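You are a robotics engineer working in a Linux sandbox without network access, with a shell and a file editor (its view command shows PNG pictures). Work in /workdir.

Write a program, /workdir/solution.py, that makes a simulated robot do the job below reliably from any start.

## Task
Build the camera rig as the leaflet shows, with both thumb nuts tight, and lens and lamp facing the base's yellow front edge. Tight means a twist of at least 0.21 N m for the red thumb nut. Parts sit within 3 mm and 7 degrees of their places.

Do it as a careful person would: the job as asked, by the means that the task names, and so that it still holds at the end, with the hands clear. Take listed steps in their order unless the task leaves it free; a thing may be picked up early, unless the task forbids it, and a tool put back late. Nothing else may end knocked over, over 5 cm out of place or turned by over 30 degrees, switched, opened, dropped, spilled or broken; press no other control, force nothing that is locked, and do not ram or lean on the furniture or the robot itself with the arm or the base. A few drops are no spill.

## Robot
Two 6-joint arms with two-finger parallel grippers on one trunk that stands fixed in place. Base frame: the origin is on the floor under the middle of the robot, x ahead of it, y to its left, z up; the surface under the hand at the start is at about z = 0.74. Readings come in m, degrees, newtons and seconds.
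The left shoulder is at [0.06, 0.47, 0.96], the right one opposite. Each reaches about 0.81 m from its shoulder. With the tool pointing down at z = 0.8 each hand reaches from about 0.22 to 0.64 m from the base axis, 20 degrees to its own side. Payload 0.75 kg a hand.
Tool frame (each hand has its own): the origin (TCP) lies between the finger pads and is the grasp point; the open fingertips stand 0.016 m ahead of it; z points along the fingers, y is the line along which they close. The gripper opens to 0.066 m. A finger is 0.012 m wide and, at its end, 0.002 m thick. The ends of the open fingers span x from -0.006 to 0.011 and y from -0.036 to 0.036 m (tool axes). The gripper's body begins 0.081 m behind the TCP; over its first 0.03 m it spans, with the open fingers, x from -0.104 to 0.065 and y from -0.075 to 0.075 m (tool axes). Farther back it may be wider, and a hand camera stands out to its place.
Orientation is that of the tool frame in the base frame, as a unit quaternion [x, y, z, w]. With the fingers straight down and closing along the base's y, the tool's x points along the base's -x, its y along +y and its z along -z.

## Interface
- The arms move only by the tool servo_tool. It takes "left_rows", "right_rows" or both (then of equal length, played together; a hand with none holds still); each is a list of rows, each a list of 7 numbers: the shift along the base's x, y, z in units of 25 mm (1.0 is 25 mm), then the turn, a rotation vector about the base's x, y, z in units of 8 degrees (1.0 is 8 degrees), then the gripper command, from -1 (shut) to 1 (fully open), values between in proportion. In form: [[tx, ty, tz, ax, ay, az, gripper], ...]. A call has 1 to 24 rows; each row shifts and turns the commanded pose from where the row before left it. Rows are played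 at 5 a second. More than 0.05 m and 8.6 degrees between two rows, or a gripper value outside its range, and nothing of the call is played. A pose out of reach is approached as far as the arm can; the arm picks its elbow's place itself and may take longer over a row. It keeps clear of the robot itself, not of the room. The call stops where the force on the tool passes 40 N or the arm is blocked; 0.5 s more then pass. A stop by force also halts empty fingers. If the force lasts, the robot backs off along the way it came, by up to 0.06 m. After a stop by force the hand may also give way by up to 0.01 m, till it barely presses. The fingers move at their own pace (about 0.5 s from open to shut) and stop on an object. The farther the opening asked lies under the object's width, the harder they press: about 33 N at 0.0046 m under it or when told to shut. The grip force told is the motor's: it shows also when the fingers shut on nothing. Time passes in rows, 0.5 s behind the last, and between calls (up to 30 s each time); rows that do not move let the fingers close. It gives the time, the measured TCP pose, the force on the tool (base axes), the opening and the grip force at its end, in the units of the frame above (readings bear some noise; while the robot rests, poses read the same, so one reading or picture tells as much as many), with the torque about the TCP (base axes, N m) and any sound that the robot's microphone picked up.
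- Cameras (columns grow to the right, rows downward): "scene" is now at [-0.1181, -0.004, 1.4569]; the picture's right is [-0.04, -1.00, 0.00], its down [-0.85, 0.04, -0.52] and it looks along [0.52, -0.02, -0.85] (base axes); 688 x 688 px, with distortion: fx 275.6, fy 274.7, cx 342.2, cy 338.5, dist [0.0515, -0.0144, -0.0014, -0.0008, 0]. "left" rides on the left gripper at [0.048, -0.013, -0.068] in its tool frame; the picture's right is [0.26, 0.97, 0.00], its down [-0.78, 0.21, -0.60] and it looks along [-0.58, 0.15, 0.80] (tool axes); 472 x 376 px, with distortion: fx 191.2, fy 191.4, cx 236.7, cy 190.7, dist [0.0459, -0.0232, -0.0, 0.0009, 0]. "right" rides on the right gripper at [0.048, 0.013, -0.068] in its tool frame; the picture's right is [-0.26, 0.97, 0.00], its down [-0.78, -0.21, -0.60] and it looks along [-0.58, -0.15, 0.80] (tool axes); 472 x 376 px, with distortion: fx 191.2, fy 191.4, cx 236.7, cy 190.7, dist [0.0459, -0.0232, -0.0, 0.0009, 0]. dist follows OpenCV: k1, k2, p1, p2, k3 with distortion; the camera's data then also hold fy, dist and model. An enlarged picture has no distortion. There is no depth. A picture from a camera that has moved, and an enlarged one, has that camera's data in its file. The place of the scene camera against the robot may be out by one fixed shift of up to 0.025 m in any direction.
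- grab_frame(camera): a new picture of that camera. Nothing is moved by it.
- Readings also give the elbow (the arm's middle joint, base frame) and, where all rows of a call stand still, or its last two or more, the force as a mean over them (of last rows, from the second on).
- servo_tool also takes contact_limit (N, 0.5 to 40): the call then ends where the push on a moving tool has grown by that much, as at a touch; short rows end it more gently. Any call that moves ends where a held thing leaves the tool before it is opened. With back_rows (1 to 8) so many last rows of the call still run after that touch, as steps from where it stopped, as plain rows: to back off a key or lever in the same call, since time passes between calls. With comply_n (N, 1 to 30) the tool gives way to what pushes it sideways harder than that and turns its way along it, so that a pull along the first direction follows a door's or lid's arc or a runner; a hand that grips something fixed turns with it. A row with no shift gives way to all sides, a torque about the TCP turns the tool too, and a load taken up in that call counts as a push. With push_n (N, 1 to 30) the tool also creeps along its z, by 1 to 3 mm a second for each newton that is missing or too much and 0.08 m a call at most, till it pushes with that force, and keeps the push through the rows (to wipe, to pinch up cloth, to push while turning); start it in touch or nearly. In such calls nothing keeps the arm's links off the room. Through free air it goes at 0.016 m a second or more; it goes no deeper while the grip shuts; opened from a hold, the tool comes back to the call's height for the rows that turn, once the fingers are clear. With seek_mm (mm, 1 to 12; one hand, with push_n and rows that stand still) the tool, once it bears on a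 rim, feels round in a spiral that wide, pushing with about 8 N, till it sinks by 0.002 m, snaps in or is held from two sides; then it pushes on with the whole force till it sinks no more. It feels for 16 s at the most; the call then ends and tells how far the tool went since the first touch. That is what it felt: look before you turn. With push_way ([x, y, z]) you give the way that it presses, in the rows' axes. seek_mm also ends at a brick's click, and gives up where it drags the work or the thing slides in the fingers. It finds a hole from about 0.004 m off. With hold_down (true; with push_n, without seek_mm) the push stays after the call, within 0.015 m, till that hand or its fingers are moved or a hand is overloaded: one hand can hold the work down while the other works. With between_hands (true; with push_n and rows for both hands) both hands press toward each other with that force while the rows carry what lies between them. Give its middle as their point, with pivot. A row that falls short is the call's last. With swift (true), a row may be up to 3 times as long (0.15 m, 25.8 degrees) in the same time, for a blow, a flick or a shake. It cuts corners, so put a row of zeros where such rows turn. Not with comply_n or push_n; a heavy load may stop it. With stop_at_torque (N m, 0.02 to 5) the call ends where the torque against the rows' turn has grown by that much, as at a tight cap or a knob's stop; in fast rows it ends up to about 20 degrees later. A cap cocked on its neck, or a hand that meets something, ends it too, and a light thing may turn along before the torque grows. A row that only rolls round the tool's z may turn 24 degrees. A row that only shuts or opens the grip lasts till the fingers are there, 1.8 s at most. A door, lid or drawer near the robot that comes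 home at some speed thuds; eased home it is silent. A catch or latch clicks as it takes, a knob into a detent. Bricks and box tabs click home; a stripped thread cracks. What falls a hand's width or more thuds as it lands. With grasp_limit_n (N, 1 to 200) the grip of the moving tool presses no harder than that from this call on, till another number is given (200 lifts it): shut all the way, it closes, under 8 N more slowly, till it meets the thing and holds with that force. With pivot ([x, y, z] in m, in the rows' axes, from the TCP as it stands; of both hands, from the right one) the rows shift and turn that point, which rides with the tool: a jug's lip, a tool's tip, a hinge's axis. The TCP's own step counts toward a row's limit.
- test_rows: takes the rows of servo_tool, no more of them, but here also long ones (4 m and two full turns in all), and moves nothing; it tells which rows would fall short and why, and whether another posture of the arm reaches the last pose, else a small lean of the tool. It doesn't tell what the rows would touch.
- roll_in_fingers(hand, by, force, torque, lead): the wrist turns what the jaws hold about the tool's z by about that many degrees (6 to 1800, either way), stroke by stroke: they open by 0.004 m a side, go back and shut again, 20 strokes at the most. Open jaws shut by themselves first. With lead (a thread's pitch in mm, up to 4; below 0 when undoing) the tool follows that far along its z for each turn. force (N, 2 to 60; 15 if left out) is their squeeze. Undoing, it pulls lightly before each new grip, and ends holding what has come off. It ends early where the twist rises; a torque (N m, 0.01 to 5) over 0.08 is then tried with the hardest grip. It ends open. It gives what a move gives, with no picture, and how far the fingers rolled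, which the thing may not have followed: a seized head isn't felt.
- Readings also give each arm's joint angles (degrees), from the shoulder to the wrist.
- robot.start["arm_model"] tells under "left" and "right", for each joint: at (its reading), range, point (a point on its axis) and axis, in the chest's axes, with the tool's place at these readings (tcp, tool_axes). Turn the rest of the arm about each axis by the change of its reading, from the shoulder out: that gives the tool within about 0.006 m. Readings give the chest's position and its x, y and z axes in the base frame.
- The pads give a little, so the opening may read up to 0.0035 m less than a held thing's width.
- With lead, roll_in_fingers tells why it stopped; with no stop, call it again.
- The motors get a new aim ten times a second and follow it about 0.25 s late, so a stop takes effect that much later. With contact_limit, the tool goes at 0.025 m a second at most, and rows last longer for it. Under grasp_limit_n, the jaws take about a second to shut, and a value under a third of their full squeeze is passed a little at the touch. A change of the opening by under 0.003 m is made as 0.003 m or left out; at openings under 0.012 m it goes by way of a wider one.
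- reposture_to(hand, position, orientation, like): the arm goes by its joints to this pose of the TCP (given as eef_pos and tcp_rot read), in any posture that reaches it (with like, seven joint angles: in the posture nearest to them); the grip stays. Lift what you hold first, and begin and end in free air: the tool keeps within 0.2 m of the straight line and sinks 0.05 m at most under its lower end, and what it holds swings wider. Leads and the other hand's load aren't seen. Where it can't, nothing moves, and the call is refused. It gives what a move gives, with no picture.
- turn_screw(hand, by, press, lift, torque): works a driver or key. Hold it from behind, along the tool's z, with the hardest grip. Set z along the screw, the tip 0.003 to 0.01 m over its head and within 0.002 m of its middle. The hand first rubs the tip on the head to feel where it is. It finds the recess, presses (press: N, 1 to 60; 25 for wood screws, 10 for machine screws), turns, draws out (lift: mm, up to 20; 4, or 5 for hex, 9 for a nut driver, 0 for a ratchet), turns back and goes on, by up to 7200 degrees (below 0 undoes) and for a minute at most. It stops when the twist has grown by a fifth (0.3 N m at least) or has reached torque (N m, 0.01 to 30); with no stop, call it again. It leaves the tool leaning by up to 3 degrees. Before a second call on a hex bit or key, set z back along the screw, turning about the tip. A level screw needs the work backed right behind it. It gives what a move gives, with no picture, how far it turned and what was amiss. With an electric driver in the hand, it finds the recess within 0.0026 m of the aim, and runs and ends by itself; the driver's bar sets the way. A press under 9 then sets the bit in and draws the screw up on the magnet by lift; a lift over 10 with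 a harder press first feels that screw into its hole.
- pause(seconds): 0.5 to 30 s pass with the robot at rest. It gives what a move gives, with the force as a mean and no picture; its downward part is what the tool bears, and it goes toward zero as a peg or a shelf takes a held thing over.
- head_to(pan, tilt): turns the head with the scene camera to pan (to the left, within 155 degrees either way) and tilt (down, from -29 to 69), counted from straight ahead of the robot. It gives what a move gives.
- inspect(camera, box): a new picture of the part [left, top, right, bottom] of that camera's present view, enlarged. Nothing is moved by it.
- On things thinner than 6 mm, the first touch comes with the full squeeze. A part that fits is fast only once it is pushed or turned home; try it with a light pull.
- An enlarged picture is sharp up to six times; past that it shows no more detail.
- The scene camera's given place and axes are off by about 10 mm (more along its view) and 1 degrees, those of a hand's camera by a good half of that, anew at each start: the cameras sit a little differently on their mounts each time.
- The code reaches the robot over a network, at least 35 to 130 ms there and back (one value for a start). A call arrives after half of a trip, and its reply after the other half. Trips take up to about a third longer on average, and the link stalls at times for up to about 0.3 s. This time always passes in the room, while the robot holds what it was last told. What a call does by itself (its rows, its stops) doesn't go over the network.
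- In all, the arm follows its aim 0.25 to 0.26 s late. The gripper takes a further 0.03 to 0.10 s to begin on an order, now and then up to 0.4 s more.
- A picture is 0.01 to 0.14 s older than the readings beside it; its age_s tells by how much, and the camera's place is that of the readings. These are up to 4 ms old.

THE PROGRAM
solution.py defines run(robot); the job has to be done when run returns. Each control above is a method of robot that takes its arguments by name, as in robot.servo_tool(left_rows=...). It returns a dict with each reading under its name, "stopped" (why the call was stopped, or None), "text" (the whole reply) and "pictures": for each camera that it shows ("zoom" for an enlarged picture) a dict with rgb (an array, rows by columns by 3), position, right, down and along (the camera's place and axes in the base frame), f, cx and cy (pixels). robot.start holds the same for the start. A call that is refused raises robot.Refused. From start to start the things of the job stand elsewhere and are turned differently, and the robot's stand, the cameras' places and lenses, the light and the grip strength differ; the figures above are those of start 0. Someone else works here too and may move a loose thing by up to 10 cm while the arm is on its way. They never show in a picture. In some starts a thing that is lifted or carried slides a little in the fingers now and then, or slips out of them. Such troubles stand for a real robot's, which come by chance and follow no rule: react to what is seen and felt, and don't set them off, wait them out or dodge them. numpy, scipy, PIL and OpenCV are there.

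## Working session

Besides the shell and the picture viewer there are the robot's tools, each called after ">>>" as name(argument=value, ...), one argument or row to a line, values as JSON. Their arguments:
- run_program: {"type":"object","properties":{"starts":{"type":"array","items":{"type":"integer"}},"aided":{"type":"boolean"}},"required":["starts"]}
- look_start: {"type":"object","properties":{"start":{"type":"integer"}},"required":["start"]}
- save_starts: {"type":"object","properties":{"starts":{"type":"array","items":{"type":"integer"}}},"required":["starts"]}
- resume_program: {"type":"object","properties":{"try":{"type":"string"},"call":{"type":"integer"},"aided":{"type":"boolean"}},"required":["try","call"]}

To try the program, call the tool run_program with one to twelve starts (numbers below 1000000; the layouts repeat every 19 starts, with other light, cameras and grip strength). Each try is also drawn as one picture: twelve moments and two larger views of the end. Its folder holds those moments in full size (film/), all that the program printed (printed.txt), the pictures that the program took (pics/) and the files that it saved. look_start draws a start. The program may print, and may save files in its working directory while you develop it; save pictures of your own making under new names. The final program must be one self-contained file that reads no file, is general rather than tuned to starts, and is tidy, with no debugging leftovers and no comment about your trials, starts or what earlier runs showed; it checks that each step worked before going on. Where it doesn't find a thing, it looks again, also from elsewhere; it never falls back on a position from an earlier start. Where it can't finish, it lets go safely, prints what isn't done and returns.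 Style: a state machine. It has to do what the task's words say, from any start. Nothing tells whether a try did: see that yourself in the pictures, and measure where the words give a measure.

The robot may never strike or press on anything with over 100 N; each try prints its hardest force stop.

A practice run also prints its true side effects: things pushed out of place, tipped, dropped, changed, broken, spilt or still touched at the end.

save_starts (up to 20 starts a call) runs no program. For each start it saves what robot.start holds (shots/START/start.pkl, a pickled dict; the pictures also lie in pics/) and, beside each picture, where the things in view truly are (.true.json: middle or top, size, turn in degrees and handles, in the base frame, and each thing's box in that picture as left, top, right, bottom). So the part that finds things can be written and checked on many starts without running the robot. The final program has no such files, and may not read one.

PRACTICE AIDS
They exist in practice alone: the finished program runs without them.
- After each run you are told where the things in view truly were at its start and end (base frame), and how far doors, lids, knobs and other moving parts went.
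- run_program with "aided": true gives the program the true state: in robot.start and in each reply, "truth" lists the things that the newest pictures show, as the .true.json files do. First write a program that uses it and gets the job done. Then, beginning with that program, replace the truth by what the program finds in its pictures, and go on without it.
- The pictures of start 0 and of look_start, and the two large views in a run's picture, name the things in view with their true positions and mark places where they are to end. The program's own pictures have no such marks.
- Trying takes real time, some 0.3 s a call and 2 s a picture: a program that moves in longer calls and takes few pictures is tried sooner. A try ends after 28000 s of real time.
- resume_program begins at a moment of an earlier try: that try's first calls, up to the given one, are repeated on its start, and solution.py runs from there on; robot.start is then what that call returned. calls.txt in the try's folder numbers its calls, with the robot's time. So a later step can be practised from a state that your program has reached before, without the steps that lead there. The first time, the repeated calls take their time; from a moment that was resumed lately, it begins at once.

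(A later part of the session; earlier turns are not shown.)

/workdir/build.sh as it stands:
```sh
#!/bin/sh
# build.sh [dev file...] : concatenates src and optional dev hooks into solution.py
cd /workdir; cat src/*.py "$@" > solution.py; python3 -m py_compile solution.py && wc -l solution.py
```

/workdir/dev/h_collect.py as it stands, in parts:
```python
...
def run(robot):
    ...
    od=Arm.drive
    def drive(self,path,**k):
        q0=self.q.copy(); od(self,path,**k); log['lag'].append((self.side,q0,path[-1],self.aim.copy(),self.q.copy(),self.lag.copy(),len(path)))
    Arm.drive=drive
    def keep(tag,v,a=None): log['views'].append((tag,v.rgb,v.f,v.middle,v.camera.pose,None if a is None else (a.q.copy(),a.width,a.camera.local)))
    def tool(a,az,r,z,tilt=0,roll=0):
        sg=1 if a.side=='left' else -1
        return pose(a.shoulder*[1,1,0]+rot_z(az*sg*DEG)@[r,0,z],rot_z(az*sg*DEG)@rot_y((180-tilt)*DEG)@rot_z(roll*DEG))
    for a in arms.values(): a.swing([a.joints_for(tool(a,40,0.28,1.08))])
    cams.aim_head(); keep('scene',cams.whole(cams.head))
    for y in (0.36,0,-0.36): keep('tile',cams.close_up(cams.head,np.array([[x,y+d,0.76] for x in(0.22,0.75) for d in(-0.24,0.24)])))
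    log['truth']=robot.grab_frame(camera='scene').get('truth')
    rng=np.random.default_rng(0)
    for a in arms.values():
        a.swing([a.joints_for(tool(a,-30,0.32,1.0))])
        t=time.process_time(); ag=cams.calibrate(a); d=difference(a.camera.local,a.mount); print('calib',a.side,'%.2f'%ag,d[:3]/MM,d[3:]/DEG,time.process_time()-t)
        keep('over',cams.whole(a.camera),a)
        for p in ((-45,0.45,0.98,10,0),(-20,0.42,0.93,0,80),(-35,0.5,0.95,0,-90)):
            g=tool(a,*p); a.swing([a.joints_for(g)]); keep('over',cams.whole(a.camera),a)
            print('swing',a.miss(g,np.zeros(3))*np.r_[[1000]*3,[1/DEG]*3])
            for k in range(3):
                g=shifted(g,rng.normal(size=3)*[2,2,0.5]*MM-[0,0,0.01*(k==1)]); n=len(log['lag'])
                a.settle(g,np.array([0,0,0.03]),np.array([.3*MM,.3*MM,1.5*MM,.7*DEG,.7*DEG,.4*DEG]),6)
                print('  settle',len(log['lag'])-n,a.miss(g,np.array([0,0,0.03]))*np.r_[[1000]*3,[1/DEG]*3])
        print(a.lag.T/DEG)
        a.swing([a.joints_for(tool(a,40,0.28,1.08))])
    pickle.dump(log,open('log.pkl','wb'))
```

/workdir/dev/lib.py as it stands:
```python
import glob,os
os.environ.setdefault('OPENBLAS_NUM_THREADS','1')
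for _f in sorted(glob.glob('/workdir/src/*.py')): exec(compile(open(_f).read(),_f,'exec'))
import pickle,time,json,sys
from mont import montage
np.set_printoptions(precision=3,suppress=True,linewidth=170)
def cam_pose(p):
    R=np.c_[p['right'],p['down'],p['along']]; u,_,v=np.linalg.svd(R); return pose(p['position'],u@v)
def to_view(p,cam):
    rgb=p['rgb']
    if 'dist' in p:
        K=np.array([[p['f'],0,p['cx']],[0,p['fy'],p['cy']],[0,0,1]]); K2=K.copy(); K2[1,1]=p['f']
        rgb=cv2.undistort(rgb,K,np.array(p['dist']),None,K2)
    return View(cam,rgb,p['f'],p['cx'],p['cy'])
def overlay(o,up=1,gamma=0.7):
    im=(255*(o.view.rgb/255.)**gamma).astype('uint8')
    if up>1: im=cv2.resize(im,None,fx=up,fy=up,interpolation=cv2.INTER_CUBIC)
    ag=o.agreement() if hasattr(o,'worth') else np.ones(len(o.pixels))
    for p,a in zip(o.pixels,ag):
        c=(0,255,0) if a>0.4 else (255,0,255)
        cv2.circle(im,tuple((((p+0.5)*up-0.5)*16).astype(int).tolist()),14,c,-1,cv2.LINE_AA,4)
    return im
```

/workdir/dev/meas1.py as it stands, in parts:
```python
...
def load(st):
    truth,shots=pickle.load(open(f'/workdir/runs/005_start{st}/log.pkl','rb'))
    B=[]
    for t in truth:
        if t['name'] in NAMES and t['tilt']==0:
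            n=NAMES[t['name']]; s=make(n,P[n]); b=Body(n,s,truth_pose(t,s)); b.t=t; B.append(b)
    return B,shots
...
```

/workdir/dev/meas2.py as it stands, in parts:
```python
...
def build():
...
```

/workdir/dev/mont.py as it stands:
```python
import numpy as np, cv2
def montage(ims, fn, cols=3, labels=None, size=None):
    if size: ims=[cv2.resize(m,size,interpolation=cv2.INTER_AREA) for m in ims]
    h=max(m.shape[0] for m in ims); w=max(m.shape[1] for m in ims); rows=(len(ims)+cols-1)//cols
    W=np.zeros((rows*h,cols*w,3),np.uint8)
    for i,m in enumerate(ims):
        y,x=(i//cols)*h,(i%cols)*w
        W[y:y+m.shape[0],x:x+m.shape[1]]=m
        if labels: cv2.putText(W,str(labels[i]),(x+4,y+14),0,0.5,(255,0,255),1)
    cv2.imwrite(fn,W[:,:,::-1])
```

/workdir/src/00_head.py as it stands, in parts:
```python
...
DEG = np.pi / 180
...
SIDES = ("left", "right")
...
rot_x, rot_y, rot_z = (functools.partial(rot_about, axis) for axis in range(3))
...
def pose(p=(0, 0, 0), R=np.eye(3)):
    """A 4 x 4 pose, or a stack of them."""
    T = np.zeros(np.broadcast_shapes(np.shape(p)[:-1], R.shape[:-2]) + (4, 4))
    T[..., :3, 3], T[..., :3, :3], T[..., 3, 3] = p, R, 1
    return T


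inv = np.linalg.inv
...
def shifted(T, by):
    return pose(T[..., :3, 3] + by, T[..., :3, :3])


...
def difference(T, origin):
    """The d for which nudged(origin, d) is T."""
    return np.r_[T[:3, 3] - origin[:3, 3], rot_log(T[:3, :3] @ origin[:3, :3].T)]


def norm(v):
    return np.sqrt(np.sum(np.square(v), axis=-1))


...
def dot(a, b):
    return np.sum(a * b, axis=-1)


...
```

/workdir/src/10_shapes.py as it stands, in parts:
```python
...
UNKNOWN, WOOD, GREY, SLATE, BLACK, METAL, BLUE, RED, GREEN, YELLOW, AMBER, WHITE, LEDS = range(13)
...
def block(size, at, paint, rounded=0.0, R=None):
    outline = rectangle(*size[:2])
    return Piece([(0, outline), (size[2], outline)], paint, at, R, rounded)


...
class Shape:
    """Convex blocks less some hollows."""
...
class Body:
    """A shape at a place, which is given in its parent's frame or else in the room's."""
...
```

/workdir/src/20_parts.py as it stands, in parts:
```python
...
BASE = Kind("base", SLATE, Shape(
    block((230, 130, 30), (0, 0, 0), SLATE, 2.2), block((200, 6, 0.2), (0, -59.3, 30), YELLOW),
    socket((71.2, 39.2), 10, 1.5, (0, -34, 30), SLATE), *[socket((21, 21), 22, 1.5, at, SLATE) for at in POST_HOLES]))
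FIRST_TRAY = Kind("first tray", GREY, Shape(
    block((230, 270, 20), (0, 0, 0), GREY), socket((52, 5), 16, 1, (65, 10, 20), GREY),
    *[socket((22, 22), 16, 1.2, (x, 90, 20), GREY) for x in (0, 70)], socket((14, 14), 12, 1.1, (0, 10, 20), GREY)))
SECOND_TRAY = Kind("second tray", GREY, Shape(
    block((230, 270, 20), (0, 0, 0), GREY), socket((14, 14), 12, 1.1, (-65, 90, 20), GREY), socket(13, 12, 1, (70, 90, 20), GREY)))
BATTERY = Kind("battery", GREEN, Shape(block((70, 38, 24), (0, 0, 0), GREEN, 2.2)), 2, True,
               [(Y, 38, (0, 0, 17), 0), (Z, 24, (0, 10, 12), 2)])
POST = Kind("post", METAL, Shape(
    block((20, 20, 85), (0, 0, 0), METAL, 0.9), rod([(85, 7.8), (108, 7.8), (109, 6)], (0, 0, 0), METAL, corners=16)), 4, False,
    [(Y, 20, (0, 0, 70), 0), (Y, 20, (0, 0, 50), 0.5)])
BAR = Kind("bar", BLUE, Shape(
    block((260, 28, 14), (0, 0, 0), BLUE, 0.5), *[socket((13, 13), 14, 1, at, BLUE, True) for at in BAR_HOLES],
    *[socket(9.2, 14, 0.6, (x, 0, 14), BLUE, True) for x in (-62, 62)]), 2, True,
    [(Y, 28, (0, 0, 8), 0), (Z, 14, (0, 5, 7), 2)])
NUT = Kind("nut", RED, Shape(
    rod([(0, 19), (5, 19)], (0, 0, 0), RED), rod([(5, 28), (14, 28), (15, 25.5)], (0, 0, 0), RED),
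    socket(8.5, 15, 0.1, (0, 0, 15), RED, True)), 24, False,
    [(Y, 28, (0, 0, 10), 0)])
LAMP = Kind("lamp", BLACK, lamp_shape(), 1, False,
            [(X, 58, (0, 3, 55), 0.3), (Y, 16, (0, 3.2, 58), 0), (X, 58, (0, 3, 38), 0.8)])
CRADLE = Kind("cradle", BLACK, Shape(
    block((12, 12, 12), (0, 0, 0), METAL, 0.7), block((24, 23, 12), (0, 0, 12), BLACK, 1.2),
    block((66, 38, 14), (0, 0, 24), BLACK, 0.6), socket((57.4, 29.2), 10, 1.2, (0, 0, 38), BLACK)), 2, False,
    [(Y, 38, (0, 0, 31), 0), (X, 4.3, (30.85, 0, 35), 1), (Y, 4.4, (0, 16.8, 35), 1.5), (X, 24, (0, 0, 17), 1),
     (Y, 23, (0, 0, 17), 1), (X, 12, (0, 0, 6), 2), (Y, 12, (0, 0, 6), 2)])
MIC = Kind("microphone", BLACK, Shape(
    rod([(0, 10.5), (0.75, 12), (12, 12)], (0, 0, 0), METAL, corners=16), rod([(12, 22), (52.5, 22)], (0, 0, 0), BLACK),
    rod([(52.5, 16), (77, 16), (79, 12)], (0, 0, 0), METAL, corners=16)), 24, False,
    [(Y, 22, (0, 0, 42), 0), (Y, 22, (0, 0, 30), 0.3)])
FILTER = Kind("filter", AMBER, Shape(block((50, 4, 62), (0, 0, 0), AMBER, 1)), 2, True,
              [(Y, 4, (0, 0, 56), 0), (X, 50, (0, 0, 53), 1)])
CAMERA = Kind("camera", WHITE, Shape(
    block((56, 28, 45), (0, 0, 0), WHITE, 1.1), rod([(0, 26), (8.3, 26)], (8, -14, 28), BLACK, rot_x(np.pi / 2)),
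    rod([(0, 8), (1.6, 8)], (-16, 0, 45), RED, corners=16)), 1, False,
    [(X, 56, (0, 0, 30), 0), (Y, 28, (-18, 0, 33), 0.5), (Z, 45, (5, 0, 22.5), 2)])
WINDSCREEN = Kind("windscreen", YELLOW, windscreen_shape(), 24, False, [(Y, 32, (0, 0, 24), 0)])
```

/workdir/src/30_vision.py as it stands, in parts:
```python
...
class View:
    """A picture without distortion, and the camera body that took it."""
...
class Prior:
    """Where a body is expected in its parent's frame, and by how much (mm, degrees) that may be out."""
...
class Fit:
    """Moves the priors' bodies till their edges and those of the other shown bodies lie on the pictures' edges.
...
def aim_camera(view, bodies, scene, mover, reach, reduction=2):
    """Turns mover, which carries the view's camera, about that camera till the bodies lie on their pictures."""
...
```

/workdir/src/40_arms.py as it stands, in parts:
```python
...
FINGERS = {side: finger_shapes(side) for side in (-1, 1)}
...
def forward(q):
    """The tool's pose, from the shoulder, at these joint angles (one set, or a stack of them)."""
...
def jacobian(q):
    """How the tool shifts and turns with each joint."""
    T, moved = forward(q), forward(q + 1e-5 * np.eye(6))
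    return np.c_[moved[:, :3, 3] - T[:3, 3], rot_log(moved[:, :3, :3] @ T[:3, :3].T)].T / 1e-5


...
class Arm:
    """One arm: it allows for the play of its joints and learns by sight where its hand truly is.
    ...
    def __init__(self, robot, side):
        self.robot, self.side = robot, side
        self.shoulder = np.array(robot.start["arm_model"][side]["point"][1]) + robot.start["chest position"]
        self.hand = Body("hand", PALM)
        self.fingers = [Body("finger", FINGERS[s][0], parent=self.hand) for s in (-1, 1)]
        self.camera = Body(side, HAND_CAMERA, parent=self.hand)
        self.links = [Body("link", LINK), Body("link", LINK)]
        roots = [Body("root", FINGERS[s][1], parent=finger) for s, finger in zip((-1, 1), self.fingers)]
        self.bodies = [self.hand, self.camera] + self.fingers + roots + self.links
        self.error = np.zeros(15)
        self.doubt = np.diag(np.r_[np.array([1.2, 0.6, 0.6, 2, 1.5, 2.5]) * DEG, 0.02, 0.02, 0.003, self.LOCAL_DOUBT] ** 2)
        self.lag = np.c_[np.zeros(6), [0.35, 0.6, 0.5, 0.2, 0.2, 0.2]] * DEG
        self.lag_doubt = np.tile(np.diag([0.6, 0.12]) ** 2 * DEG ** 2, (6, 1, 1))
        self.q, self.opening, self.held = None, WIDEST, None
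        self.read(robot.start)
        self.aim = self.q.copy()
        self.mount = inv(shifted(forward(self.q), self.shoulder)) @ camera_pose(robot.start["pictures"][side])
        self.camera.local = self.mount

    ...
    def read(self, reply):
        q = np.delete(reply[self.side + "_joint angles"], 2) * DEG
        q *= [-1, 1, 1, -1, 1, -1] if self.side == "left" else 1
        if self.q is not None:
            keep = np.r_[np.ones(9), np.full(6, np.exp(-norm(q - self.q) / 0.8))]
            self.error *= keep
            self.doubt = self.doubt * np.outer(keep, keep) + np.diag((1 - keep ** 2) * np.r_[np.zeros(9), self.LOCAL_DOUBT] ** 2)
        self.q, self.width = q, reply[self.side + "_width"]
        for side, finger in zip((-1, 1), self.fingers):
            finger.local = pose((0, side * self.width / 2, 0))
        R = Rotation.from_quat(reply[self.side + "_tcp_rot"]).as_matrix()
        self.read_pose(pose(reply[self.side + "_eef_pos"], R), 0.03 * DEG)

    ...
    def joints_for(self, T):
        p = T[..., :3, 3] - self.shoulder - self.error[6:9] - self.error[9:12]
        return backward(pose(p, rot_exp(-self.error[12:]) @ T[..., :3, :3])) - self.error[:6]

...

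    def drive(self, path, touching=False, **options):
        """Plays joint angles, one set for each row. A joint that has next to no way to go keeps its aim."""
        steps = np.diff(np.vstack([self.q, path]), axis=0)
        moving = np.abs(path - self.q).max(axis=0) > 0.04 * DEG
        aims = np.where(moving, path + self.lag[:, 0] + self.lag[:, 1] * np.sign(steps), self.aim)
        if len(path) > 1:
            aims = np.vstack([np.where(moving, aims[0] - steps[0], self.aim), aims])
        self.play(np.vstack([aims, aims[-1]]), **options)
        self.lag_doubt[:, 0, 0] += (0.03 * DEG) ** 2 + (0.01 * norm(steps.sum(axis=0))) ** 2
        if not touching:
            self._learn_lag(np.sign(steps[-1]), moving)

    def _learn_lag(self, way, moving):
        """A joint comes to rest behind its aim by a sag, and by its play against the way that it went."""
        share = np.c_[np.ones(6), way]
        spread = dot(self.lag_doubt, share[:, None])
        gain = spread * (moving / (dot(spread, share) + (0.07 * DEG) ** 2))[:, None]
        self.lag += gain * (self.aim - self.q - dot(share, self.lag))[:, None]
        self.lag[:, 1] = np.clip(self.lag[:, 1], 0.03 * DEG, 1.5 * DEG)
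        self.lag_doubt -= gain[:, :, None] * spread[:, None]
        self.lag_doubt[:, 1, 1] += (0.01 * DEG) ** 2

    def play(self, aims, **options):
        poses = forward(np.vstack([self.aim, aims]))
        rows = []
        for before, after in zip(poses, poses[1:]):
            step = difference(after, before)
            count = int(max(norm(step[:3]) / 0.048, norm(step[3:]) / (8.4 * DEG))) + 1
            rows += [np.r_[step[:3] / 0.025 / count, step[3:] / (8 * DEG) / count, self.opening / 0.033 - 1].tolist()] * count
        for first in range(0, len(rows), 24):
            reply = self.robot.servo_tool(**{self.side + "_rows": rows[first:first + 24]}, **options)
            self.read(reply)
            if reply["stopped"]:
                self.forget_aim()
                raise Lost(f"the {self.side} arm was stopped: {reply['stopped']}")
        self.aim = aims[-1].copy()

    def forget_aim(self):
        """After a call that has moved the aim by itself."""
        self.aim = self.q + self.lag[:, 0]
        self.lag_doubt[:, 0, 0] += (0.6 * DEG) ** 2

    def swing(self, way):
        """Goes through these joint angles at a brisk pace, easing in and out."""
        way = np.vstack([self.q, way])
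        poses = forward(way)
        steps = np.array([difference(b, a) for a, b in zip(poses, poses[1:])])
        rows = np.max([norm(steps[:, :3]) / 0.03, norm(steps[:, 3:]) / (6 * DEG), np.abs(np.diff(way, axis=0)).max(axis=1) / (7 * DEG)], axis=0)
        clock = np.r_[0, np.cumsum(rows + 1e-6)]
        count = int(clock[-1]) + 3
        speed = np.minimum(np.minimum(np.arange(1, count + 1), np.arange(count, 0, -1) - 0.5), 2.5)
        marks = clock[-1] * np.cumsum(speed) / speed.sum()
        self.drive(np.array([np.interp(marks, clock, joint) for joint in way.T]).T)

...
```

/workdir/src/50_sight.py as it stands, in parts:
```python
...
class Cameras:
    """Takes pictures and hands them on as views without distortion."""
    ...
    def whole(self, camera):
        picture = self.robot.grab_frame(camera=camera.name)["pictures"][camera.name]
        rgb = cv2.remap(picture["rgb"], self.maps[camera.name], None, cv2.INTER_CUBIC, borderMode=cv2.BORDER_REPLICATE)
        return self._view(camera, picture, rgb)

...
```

View /workdir/pics/a.png

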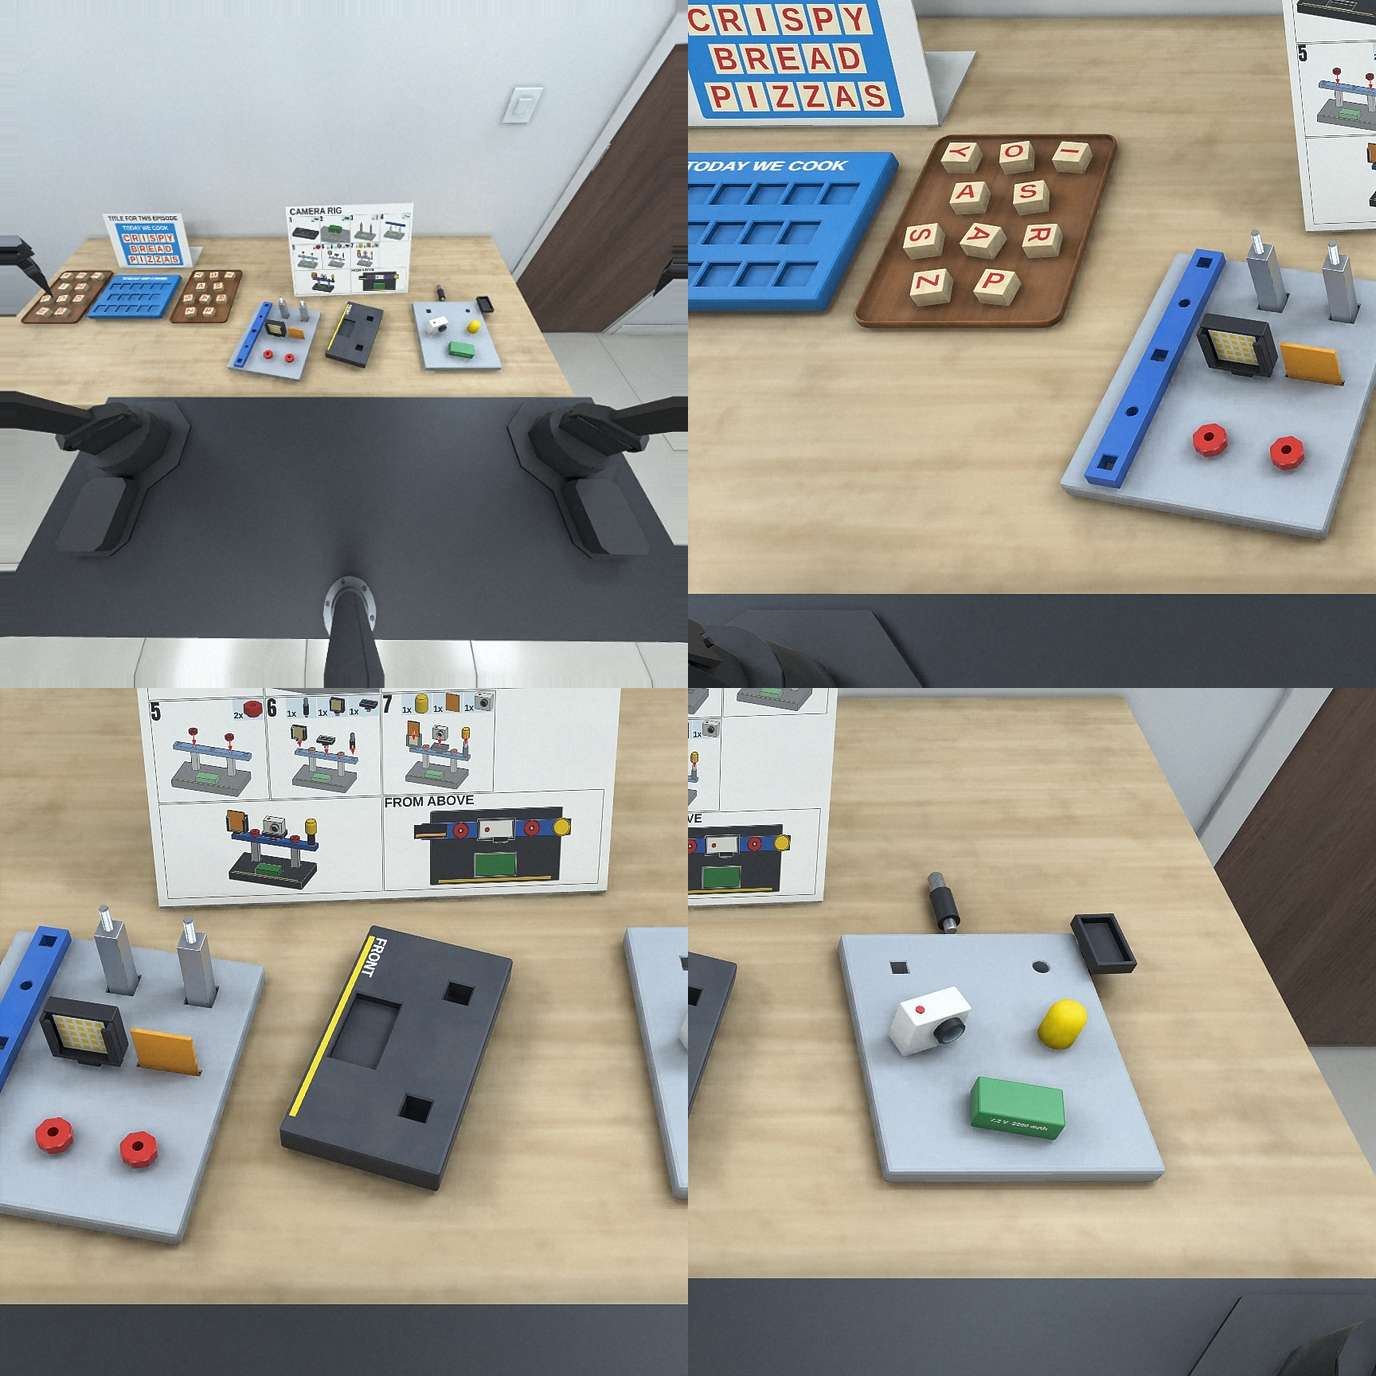

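```bash
cd /workdir; cat > dev/h_rep.py <<'E'


import pickle,sys,time
def run(robot):
    sys.stdout=open('out.txt','w',buffering=1)
    arms={s:Arm(robot,s) for s in SIDES}; cams=Cameras(robot,arms); log=[]
    T={t['name']:t for t in robot.grab_frame(camera='scene')['truth']}
    a=arms['left']; rng=np.random.default_rng(0); last={}
    o=a.read
    def read(r): last['r']=r; o(r)
    a.read=read
    c=np.array(T['first gear tray']['centre'])
    g=pose(c+[0.0,-0.04,0.13],rot_z(0)@rot_y(np.pi)); a.swing([a.joints_for(g)]); base=a.aim.copy()
    def rec(tag):
        q=a.q.copy(); raw=last['r']['left_joint angles']; v=cams.whole(a.camera)
        log.append((tag,a.aim.copy(),q,raw,a.q.copy(),v.rgb,v.f,v.middle,v.camera.pose,a.camera.local,last['r']['time_s']))
    A=np.array([.8,1.4,1.2,.8,.8,.8])*DEG
    for mode in ('dither8','dither14','stroke','slowstroke','direct'):
        for k in range(8):
            aim=base+rng.uniform(-1,1,6)*0.4*DEG
            if mode[:6]=='dither':
                n=int(mode[6:]); rows=[aim+A*1.6*(-1)**i*(1-i/n) for i in range(n)]+[aim,aim]
            elif 'stroke' in mode:
                n=3 if mode=='stroke' else 8; B=A*[1,-1,-1,1,1,1]*2.2
                rows=[aim+B,aim+B]+[aim+B*(1-(i+1)/n) for i in range(n)]+[aim]
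            else: rows=[aim+A*rng.uniform(-2,2,6)]*2+[aim,aim]
            a.play(np.array(rows)); rec(mode)
        for k in range(2): a.read(robot.pause(seconds=2)); rec('wait')
    pickle.dump((T,log),open('log.pkl','wb'))
E
./build.sh dev/h_rep.py
```

```text
1009 solution.py
```

>>> run_program(
  starts=[9,11],
  aided=true,
)

```text
start 9: the program ran to its end; ended at 145 s after 102 calls; force stops 0; side effects: none; picture: runs/009_start9/film.png
truly, at the start (base frame, m): camera rig base middle [0.43, -0.018, 0.755], turned -118.0 degrees; square post middle [0.502, 0.268, 0.798], turned -95.0 degrees; square post middle [0.495, 0.198, 0.798], turned -95.0 degrees; blue cross bar middle [0.419, 0.351, 0.767], turned -5.0 degrees; camera cradle middle [0.56, -0.269, 0.767], turned -100.0 degrees; small camera middle [0.471, -0.26, 0.783], turned -80.0 degrees; small video lamp middle [0.422, 0.275, 0.783], turned -95.0 degrees; amber lamp filter middle [0.416, 0.211, 0.775], turned -95.0 degrees; stick microphone middle [0.536, -0.402, 0.787], turned -100.0 degrees; yellow windscreen middle [0.454, -0.378, 0.78], turned -100.0 degrees; green battery pack middle [0.381, -0.304, 0.772], turned -112.0 degrees; red thumb nut middle [0.337, 0.283, 0.767], turned -95.0 degrees; red thumb nut middle [0.331, 0.216, 0.767], turned -95.0 degrees; first gear tray middle [0.412, 0.276, 0.75], turned -95.0 degrees; second gear tray middle [0.46, -0.318, 0.75], turned -100.0 degrees
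truly, at the end (base frame, m): camera rig base middle [0.43, -0.018, 0.755], turned -118.0 degrees; square post middle [0.502, 0.268, 0.798], turned -95.0 degrees; square post middle [0.495, 0.198, 0.798], turned -95.0 degrees; blue cross bar middle [0.419, 0.351, 0.767], turned -5.0 degrees; camera cradle middle [0.56, -0.269, 0.767], turned -100.0 degrees; small camera middle [0.471, -0.26, 0.783], turned -80.0 degrees; small video lamp middle [0.422, 0.275, 0.783], turned -95.0 degrees; amber lamp filter middle [0.416, 0.211, 0.775], turned -95.0 degrees; stick microphone middle [0.536, -0.402, 0.787], turned -100.0 degrees; yellow windscreen middle [0.454, -0.378, 0.78], turned -100.0 degrees; green battery pack middle [0.381, -0.304, 0.772], turned -112.0 degrees; red thumb nut middle [0.337, 0.283, 0.767], turned -95.0 degrees; red thumb nut middle [0.331, 0.216, 0.767], turned -95.0 degrees; first gear tray middle [0.412, 0.276, 0.75], turned -95.0 degrees; letter p block middle [0.532, 0.533, 0.753], turned -98.0 degrees; letter r block middle [0.594, 0.505, 0.753], turned -176.0 degrees

start 11: the program ran to its end; ended at 140 s after 102 calls; force stops 0; side effects: none; picture: runs/009_start11/film.png
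truly, at the start (base frame, m): camera rig base middle [0.448, 0.022, 0.755], turned 164.0 degrees; square post middle [0.528, 0.322, 0.798], turned -86.0 degrees; square post middle [0.533, 0.252, 0.798], turned -86.0 degrees; blue cross bar middle [0.432, 0.39, 0.767], turned 4.0 degrees; camera cradle middle [0.492, -0.141, 0.754], turned 176.0 degrees; small camera middle [0.414, -0.245, 0.783], turned -68.0 degrees; small video lamp middle [0.448, 0.316, 0.783], turned -86.0 degrees; amber lamp filter middle [0.453, 0.251, 0.775], turned -86.0 degrees; stick microphone middle [0.61, -0.361, 0.751], turned 91.0 degrees; yellow windscreen middle [0.423, -0.363, 0.78], turned -88.0 degrees; green battery pack middle [0.336, -0.307, 0.772], turned -100.0 degrees; red thumb nut middle [0.363, 0.309, 0.767], turned -86.0 degrees; red thumb nut middle [0.368, 0.241, 0.767], turned -86.0 degrees; first gear tray middle [0.438, 0.315, 0.75], turned -86.0 degrees; second gear tray middle [0.415, -0.304, 0.75], turned -88.0 degrees
truly, at the end (base frame, m): camera rig base middle [0.448, 0.022, 0.755], turned 164.0 degrees; square post middle [0.528, 0.322, 0.798], turned -86.0 degrees; square post middle [0.533, 0.252, 0.798], turned -86.0 degrees; blue cross bar middle [0.432, 0.39, 0.767], turned 4.0 degrees; camera cradle middle [0.492, -0.141, 0.754], turned 176.0 degrees; small camera middle [0.414, -0.245, 0.783], turned -68.0 degrees; small video lamp middle [0.448, 0.316, 0.783], turned -86.0 degrees; amber lamp filter middle [0.453, 0.251, 0.775], turned -86.0 degrees; stick microphone middle [0.61, -0.361, 0.751], turned 91.0 degrees; yellow windscreen middle [0.423, -0.363, 0.78], turned -88.0 degrees; green battery pack middle [0.336, -0.307, 0.772],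 turned -100.0 degrees; red thumb nut middle [0.363, 0.309, 0.767], turned -86.0 degrees; red thumb nut middle [0.368, 0.241, 0.767], turned -86.0 degrees; first gear tray middle [0.438, 0.315, 0.75], turned -86.0 degrees; letter p block middle [0.532, 0.533, 0.753], turned -98.0 degrees; letter r block middle [0.594, 0.505, 0.753], turned -176.0 degrees
```

```bash
cd /workdir/dev; cat >> lib.py <<'E'
KINDS={'camera rig base':BASE,'square post':POST,'blue cross bar':BAR,'camera cradle':CRADLE,'small camera':CAMERA,'small video lamp':LAMP,'amber lamp filter':FILTER,'stick microphone':MIC,'yellow windscreen':WINDSCREEN,'green battery pack':BATTERY,'red thumb nut':NUT,'first gear tray':FIRST_TRAY,'second gear tray':SECOND_TRAY}
def truth_pose(t):
    R=rot_z(t['yaw']*DEG)@rot_x(t['tilt']*DEG); return pose(np.array(t['centre'])-R@KINDS[t['name']].shape.centre,R)
U=np.r_[[1000]*3,[1/DEG]*3]
E
cat > an_rep.py <<'E'
from lib import *
np.set_printoptions(precision=2)
table=Body('table',Shape(block((2000,3000,20),(1000,0,720),WOOD)))
for st in (9,11):
    T,log=pickle.load(open(f'../runs/009_start{st}/log.pkl','rb'))
    truth=json.load(open(f'../shots/{st}/pics/000_scene.true.json'))['things']
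    B=[Body(t['name'],KINDS[t['name']].shape,truth_pose(t)) for t in truth if t['name'] in KINDS and t['centre'][1]>0.1]
    err=None; out=[]
    for tag,aim,q,raw,q2,rgb,f,mid,cp,X,t in log:
        hand=Body('h',None,cp@inv(X)); rd=hand.local.copy(); cam=Body('c',None,X,hand); v=View(cam,rgb,f,*mid)
        sc=B+[table]+[Body('f',FINGERS[s][k],pose((0,s*.033,0)),hand) for s in(-1,1) for k in(0,1)]
        if err is None:
            aim_camera(v,B,sc,hand,0.14); Fit([(v,B,sc)],[Prior(hand,10,4,rd)]); Fit([(v,B,sc)],[Prior(hand,10,4,rd)]+[Prior(b,[1,1,.2],[.3,.3,1]) for b in B])
        else: hand.local=rd@err
        ft=Fit([(v,B,sc)],[Prior(hand,10,4)],((1,4),(1,3),(1,3))); e=inv(rd)@hand.local
        if err is None: err=e
        out.append((tag,(aim-q)/DEG,difference(forward(q2),forward(aim))*U,difference(hand.local,rd@err)*U,difference(hand.local,shifted(forward(aim),[.06,.47,.96])@err)*U,(q2-q)/DEG))
    for m in ('dither8','dither14','stroke','slowstroke','direct'):
        D=[np.array([o[k] for o in out if o[0]==m]) for k in range(1,6)]
        print(st,m,'lag',D[0].mean(0),'sd',D[0].std(0)); print('     read-aim sd',D[1].std(0),'true-read mean',D[2].mean(0),'sd',D[2].std(0)); print('     true-aim sd',D[3].std(0),'q2-q',D[4].std(0))
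    for i,o in enumerate(out):
        if o[0]=='wait': print('wait',o[1]-out[i-1][1],o[4]-out[i-1][4])
    print([l[3] for l in log[8:10]])
E
python3 an_rep.py
```

```text
9 dither8 lag [-0.16  0.17 -0.74  0.21  0.3  -0.26] sd [0.13 0.21 0.34 0.09 0.17 0.15]
     read-aim sd [1.08 1.43 1.97 0.13 0.16 0.08] true-read mean [-0.01 -0.15 -0.12 -0.01  0.02 -0.  ] sd [0.08 0.09 0.13 0.04 0.02 0.02]
     true-aim sd [1.1  1.47 1.94 0.13 0.16 0.09] q2-q [0.02 0.02 0.01 0.02 0.03 0.01]
9 dither14 lag [-0.05  0.09 -0.71  0.15  0.41 -0.09] sd [0.13 0.13 0.22 0.06 0.22 0.07]
     read-aim sd [1.09 0.85 1.07 0.17 0.19 0.13] true-read mean [ 0.13 -0.15 -0.17 -0.01  0.02  0.01] sd [0.12 0.08 0.09 0.03 0.02 0.01]
     true-aim sd [1.09 0.89 1.05 0.18 0.2  0.12] q2-q [0.02 0.01 0.01 0.02 0.01 0.02]
9 stroke lag [-0.35  0.97 -0.57  0.01  0.34 -0.38] sd [0.15 0.14 0.13 0.09 0.18 0.21]
     read-aim sd [0.61 0.92 1.01 0.06 0.05 0.14] true-read mean [ 0.09 -0.12 -0.06  0.   -0.01 -0.  ] sd [0.09 0.17 0.13 0.04 0.02 0.02]
     true-aim sd [0.58 0.95 1.09 0.05 0.06 0.14] q2-q [0.01 0.03 0.03 0.03 0.02 0.02]
9 slowstroke lag [-0.43  0.93 -0.46  0.06  0.22 -0.47] sd [0.07 0.08 0.11 0.15 0.2  0.18]
     read-aim sd [0.65 0.54 0.35 0.15 0.19 0.12] true-read mean [ 0.   -0.16 -0.04  0.01 -0.01  0.01] sd [0.12 0.13 0.1  0.03 0.02 0.02]
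     true-aim sd [0.69 0.61 0.38 0.14 0.2  0.12] q2-q [0.02 0.03 0.02 0.01 0.02 0.01]
9 direct lag [-0.3   0.01 -0.55  0.21  0.13 -0.3 ] sd [0.29 0.63 0.41 0.14 0.16 0.33]
     read-aim sd [1.66 2.45 4.27 0.33 0.57 0.45] true-read mean [-0.06 -0.19 -0.14 -0.03  0.04  0.  ] sd [0.11 0.11 0.1  0.04 0.04 0.02]
     true-aim sd [1.73 2.39 4.33 0.33 0.6  0.45] q2-q [0.01 0.01 0.01 0.03 0.01 0.02]
wait [-0.03 -0.02  0.07  0.01 -0.12 -0.01] [ 0.25  0.05  0.15  0.01 -0.01  0.01]
wait [-0.03  0.01  0.02 -0.01  0.03 -0.01] [ 0.27 -0.02  0.1  -0.   -0.01  0.01]
wait [ 0.01  0.03 -0.06  0.    0.02  0.  ] [-0.23  0.04  0.07 -0.01 -0.   -0.02]
wait [ 0.01  0.01 -0.01  0.   -0.01  0.  ] [-0.13 -0.02  0.05  0.01 -0.01 -0.01]
wait [ 0.03 -0.05 -0.03  0.01 -0.    0.01] [-0.45 -0.06 -0.55  0.07  0.05 -0.02]
wait [ 0.03 -0.03 -0.05 -0.02  0.01  0.01] [-0.3  -0.16 -0.52  0.1   0.08  0.  ]
wait [ 0.03 -0.01 -0.03  0.02  0.12  0.01] [ 0.03 -0.32 -0.38 -0.04 -0.    0.03]
wait [ 0.01 -0.02 -0.04  0.02  0.03 -0.  ] [-0.23 -0.09 -0.28  0.04  0.04 -0.  ]
wait [ 0.03  0.04  0.08  0.02 -0.02  0.01] [ 0.46 -0.52  0.47 -0.01 -0.08 -0.  ]
wait [ 0.03  0.02  0.08 -0.03 -0.01 -0.03] [ 0.27 -0.23  0.56 -0.1  -0.08 -0.03]
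[[33.2, 20.0, 0.0, 99.3, 0.2, 61.3, 33.1], [33.1, 20.0, 0.0, 99.3, 0.2, 61.3, 33.1]]
11 dither8 lag [-0.31  0.2  -1.06  0.57  0.45 -0.52] sd [0.09 0.18 0.26 0.15 0.25 0.16]
     read-aim sd [0.81 0.86 1.27 0.1  0.15 0.13] true-read mean [-0.11  0.    0.06 -0.03  0.02  0.  ] sd [0.07 0.11 0.04 0.03 0.02 0.01]
     true-aim sd [0.84 0.84 1.26 0.1  0.14 0.13] q2-q [0.02 0.02 0.02 0.01 0.01 0.01]
11 dither14 lag [-0.29  0.07 -0.81  0.57  0.34 -0.55] sd [0.09 0.14 0.2  0.07 0.1  0.09]
     read-aim sd [1.16 0.71 0.55 0.06 0.16 0.07] true-read mean [-0.05  0.04 -0.03 -0.02  0.02 -0.  ] sd [0.09 0.11 0.14 0.03 0.01 0.02]
     true-aim sd [1.21 0.67 0.51 0.08 0.15 0.06] q2-q [0.01 0.02 0.01 0.01 0.01 0.02]
11 stroke lag [-0.48  0.91 -0.55  0.32  0.32 -0.67] sd [0.09 0.12 0.19 0.11 0.18 0.18]
     read-aim sd [0.56 0.66 0.43 0.12 0.09 0.19] true-read mean [-0.02  0.01  0.12 -0.    0.01 -0.02] sd [0.06 0.11 0.14 0.03 0.02 0.02]
     true-aim sd [0.57 0.64 0.41 0.11 0.09 0.17] q2-q [0.02 0.02 0.02 0.01 0.01 0.01]
11 slowstroke lag [-0.56  0.88 -0.6   0.52  0.45 -0.7 ] sd [0.07 0.09 0.17 0.08 0.14 0.11]
     read-aim sd [0.57 0.54 0.3  0.08 0.06 0.07] true-read mean [-0.01 -0.03  0.04 -0.03  0.01 -0.01] sd [0.07 0.13 0.12 0.02 0.03 0.02]
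     true-aim sd [0.53 0.5  0.32 0.09 0.06 0.08] q2-q [0.02 0.02 0.01 0.01 0.02 0.01]
11 direct lag [-0.28  0.15 -1.05  0.43  0.42 -0.4 ] sd [0.29 0.54 0.5  0.13 0.21 0.26]
     read-aim sd [2.67 2.47 4.29 0.29 0.61 0.36] true-read mean [-0.01  0.03  0.04 -0.02 -0.01 -0.  ] sd [0.12 0.11 0.11 0.04 0.02 0.02]
     true-aim sd [2.78 2.59 4.34 0.26 0.61 0.37] q2-q [0.01 0.01 0.02 0.01 0.02 0.01]
wait [ 0.01 -0.01  0.08  0.04 -0.02 -0.05] [ 0.31 -0.22  0.28 -0.04 -0.04 -0.01]
wait [0.01 0.01 0.03 0.   0.   0.  ] [ 0.15 -0.23  0.22 -0.01 -0.08 -0.02]
wait [ 0.04  0.02 -0.01 -0.06 -0.03 -0.02] [-0.    0.12  0.24 -0.03 -0.   -0.02]
wait [ 0.02  0.05 -0.02 -0.05 -0.    0.02] [-0.03 -0.2   0.17  0.06 -0.02  0.01]
wait [ 0.02 -0.01 -0.08  0.    0.01  0.01] [-0.46  0.04 -0.53  0.03  0.1   0.02]
wait [ 0.05 -0.05 -0.02 -0.01 -0.02  0.02] [-0.49  0.03 -0.45  0.02  0.04 -0.02]
wait [ 0.05 -0.02 -0.08  0.01  0.01  0.01] [-0.5  -0.03 -0.57  0.05  0.07 -0.01]
wait [-0.01 -0.05 -0.04  0.01 -0.01 -0.01] [-0.48 -0.06 -0.47  0.04  0.06 -0.03]
wait [ 0.03  0.03  0.05  0.06  0.   -0.  ] [ 0.42 -0.29  0.57 -0.08 -0.09 -0.01]
wait [ 0.    0.03  0.05  0.03  0.01 -0.01] [ 0.33 -0.34  0.48 -0.03 -0.11 -0.03]
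[[26.5, 20.5, 0.0, 98.9, 0.5, 61.5, 26.3], [26.5, 20.5, 0.0, 98.9, 0.5, 61.5, 26.3]]
```

```bash
cd /workdir
python3 - <<'E'
s=open('src/40_arms.py').read()
s=s.replace('''        self.lag = np.c_[np.zeros(6), [0.35, 0.6, 0.5, 0.2, 0.2, 0.2]] * DEG
        self.lag_doubt = np.tile(np.diag([0.6, 0.12]) ** 2 * DEG ** 2, (6, 1, 1))
''','''        self.lag = np.c_[np.zeros(6), [0.3, 0.7, 0.4, 0.15, 0.1, 0.25], np.zeros(6)] * DEG
        self.lag_doubt = np.tile(np.diag([0.1, 0.12, 3]) ** 2 * DEG ** 2, (6, 1, 1))
''')
a=s.index('    def drive('); b=s.index('    def play(')
s=s[:a]+'''    def drive(self, path, touching=False, **options):
        """Plays joint angles, one set for each row. A joint that has next to no way to go keeps its aim."""
        steps = np.diff(np.vstack([self.q, path]), axis=0)
        moving = np.abs(path - self.q).max(axis=0) > 0.04 * DEG
        causes = np.array([self._lag_causes(q, step) for q, step in zip(path, steps)])
        aims = np.where(moving, path + dot(causes, self.lag), self.aim)
        if len(path) > 1:
            aims = np.vstack([np.where(moving, aims[0] - steps[0], self.aim), aims])
        self.play(np.vstack([aims, aims[-1]]), **options)
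        self.lag_doubt[:, 0, 0] += (0.04 * DEG) ** 2 + (0.002 * norm(steps.sum(axis=0))) ** 2
        if not touching:
            spread = dot(self.lag_doubt, causes[-1][:, None])
            gain = spread * (moving / (dot(spread, causes[-1]) + (0.08 * DEG) ** 2))[:, None]
            self.lag += gain * (self.aim - self.q - dot(causes[-1], self.lag))[:, None]
            self.lag[:, 1] = np.clip(self.lag[:, 1], 0.03 * DEG, 1.5 * DEG)
            self.lag_doubt -= gain[:, :, None] * spread[:, None]

    @staticmethod
    def _lag_causes(q, step):
        """A joint rests behind its aim by a drift, by its play against the way it went, and by the hand's weight."""
        J = jacobian(q)
        lever = J[2] + np.cross(J[3:].T, forward(q)[:3, :3] @ [-0.02, 0, -0.11])[:, 2]
        return np.c_[np.ones(6), np.sign(step), lever]

'''+s[b:]
a=s.index('    def forget_aim('); b=s.index('    def swing(')
s=s[:a]+'''    def forget_aim(self):
        """After a call that has moved the aim by itself."""
        self.aim, self.aim_known = self.q + dot(self._lag_causes(self.q, np.zeros(6)), self.lag), False
        self.lag_doubt[:, 0, 0] += (0.6 * DEG) ** 2

    def regain_aim(self):
        """Sets the aim outright, to the present posture; the hand must be in free air."""
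        T = shifted(forward(self.q), self.shoulder)
        aim = self.q.copy()
        self.read(self.robot.reposture_to(hand=self.side, position=T[:3, 3].tolist(), like=self.angles,
                                          orientation=Rotation.from_matrix(T[:3, :3]).as_quat().tolist()))
        self.aim, self.aim_known = aim, True
        self.lag[:, 0] = 0

'''+s[b:]
s=s.replace('''        self.aim = self.q.copy()
        self.mount''','''        self.aim, self.aim_known = self.q.copy(), False
        self.mount''')
s=s.replace('''        q = np.delete(reply[self.side + "_joint angles"], 2) * DEG''','''        self.angles = list(reply[self.side + "_joint angles"])
        q = np.delete(self.angles, 2) * DEG''')
open('src/40_arms.py','w').write(s)
s=open('dev/h_collect.py').read()
s=s.replace("    for a in arms.values(): a.swing","    for a in arms.values(): a.regain_aim(); print('sync',(a.aim-a.q)/DEG); a.swing")
a=s.index("            for k in range(3):"); b=s.index("        print(a.lag")
s=s[:a]+s[b:]
s=s.replace("(-35,0.5,0.95,0,-90)):","(-35,0.5,0.95,0,-90),(-50,0.62,0.93,35,0)):")
open('dev/h_collect.py','w').write(s)
E
./build.sh dev/h_collect.py
```

```text
1022 solution.py
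```

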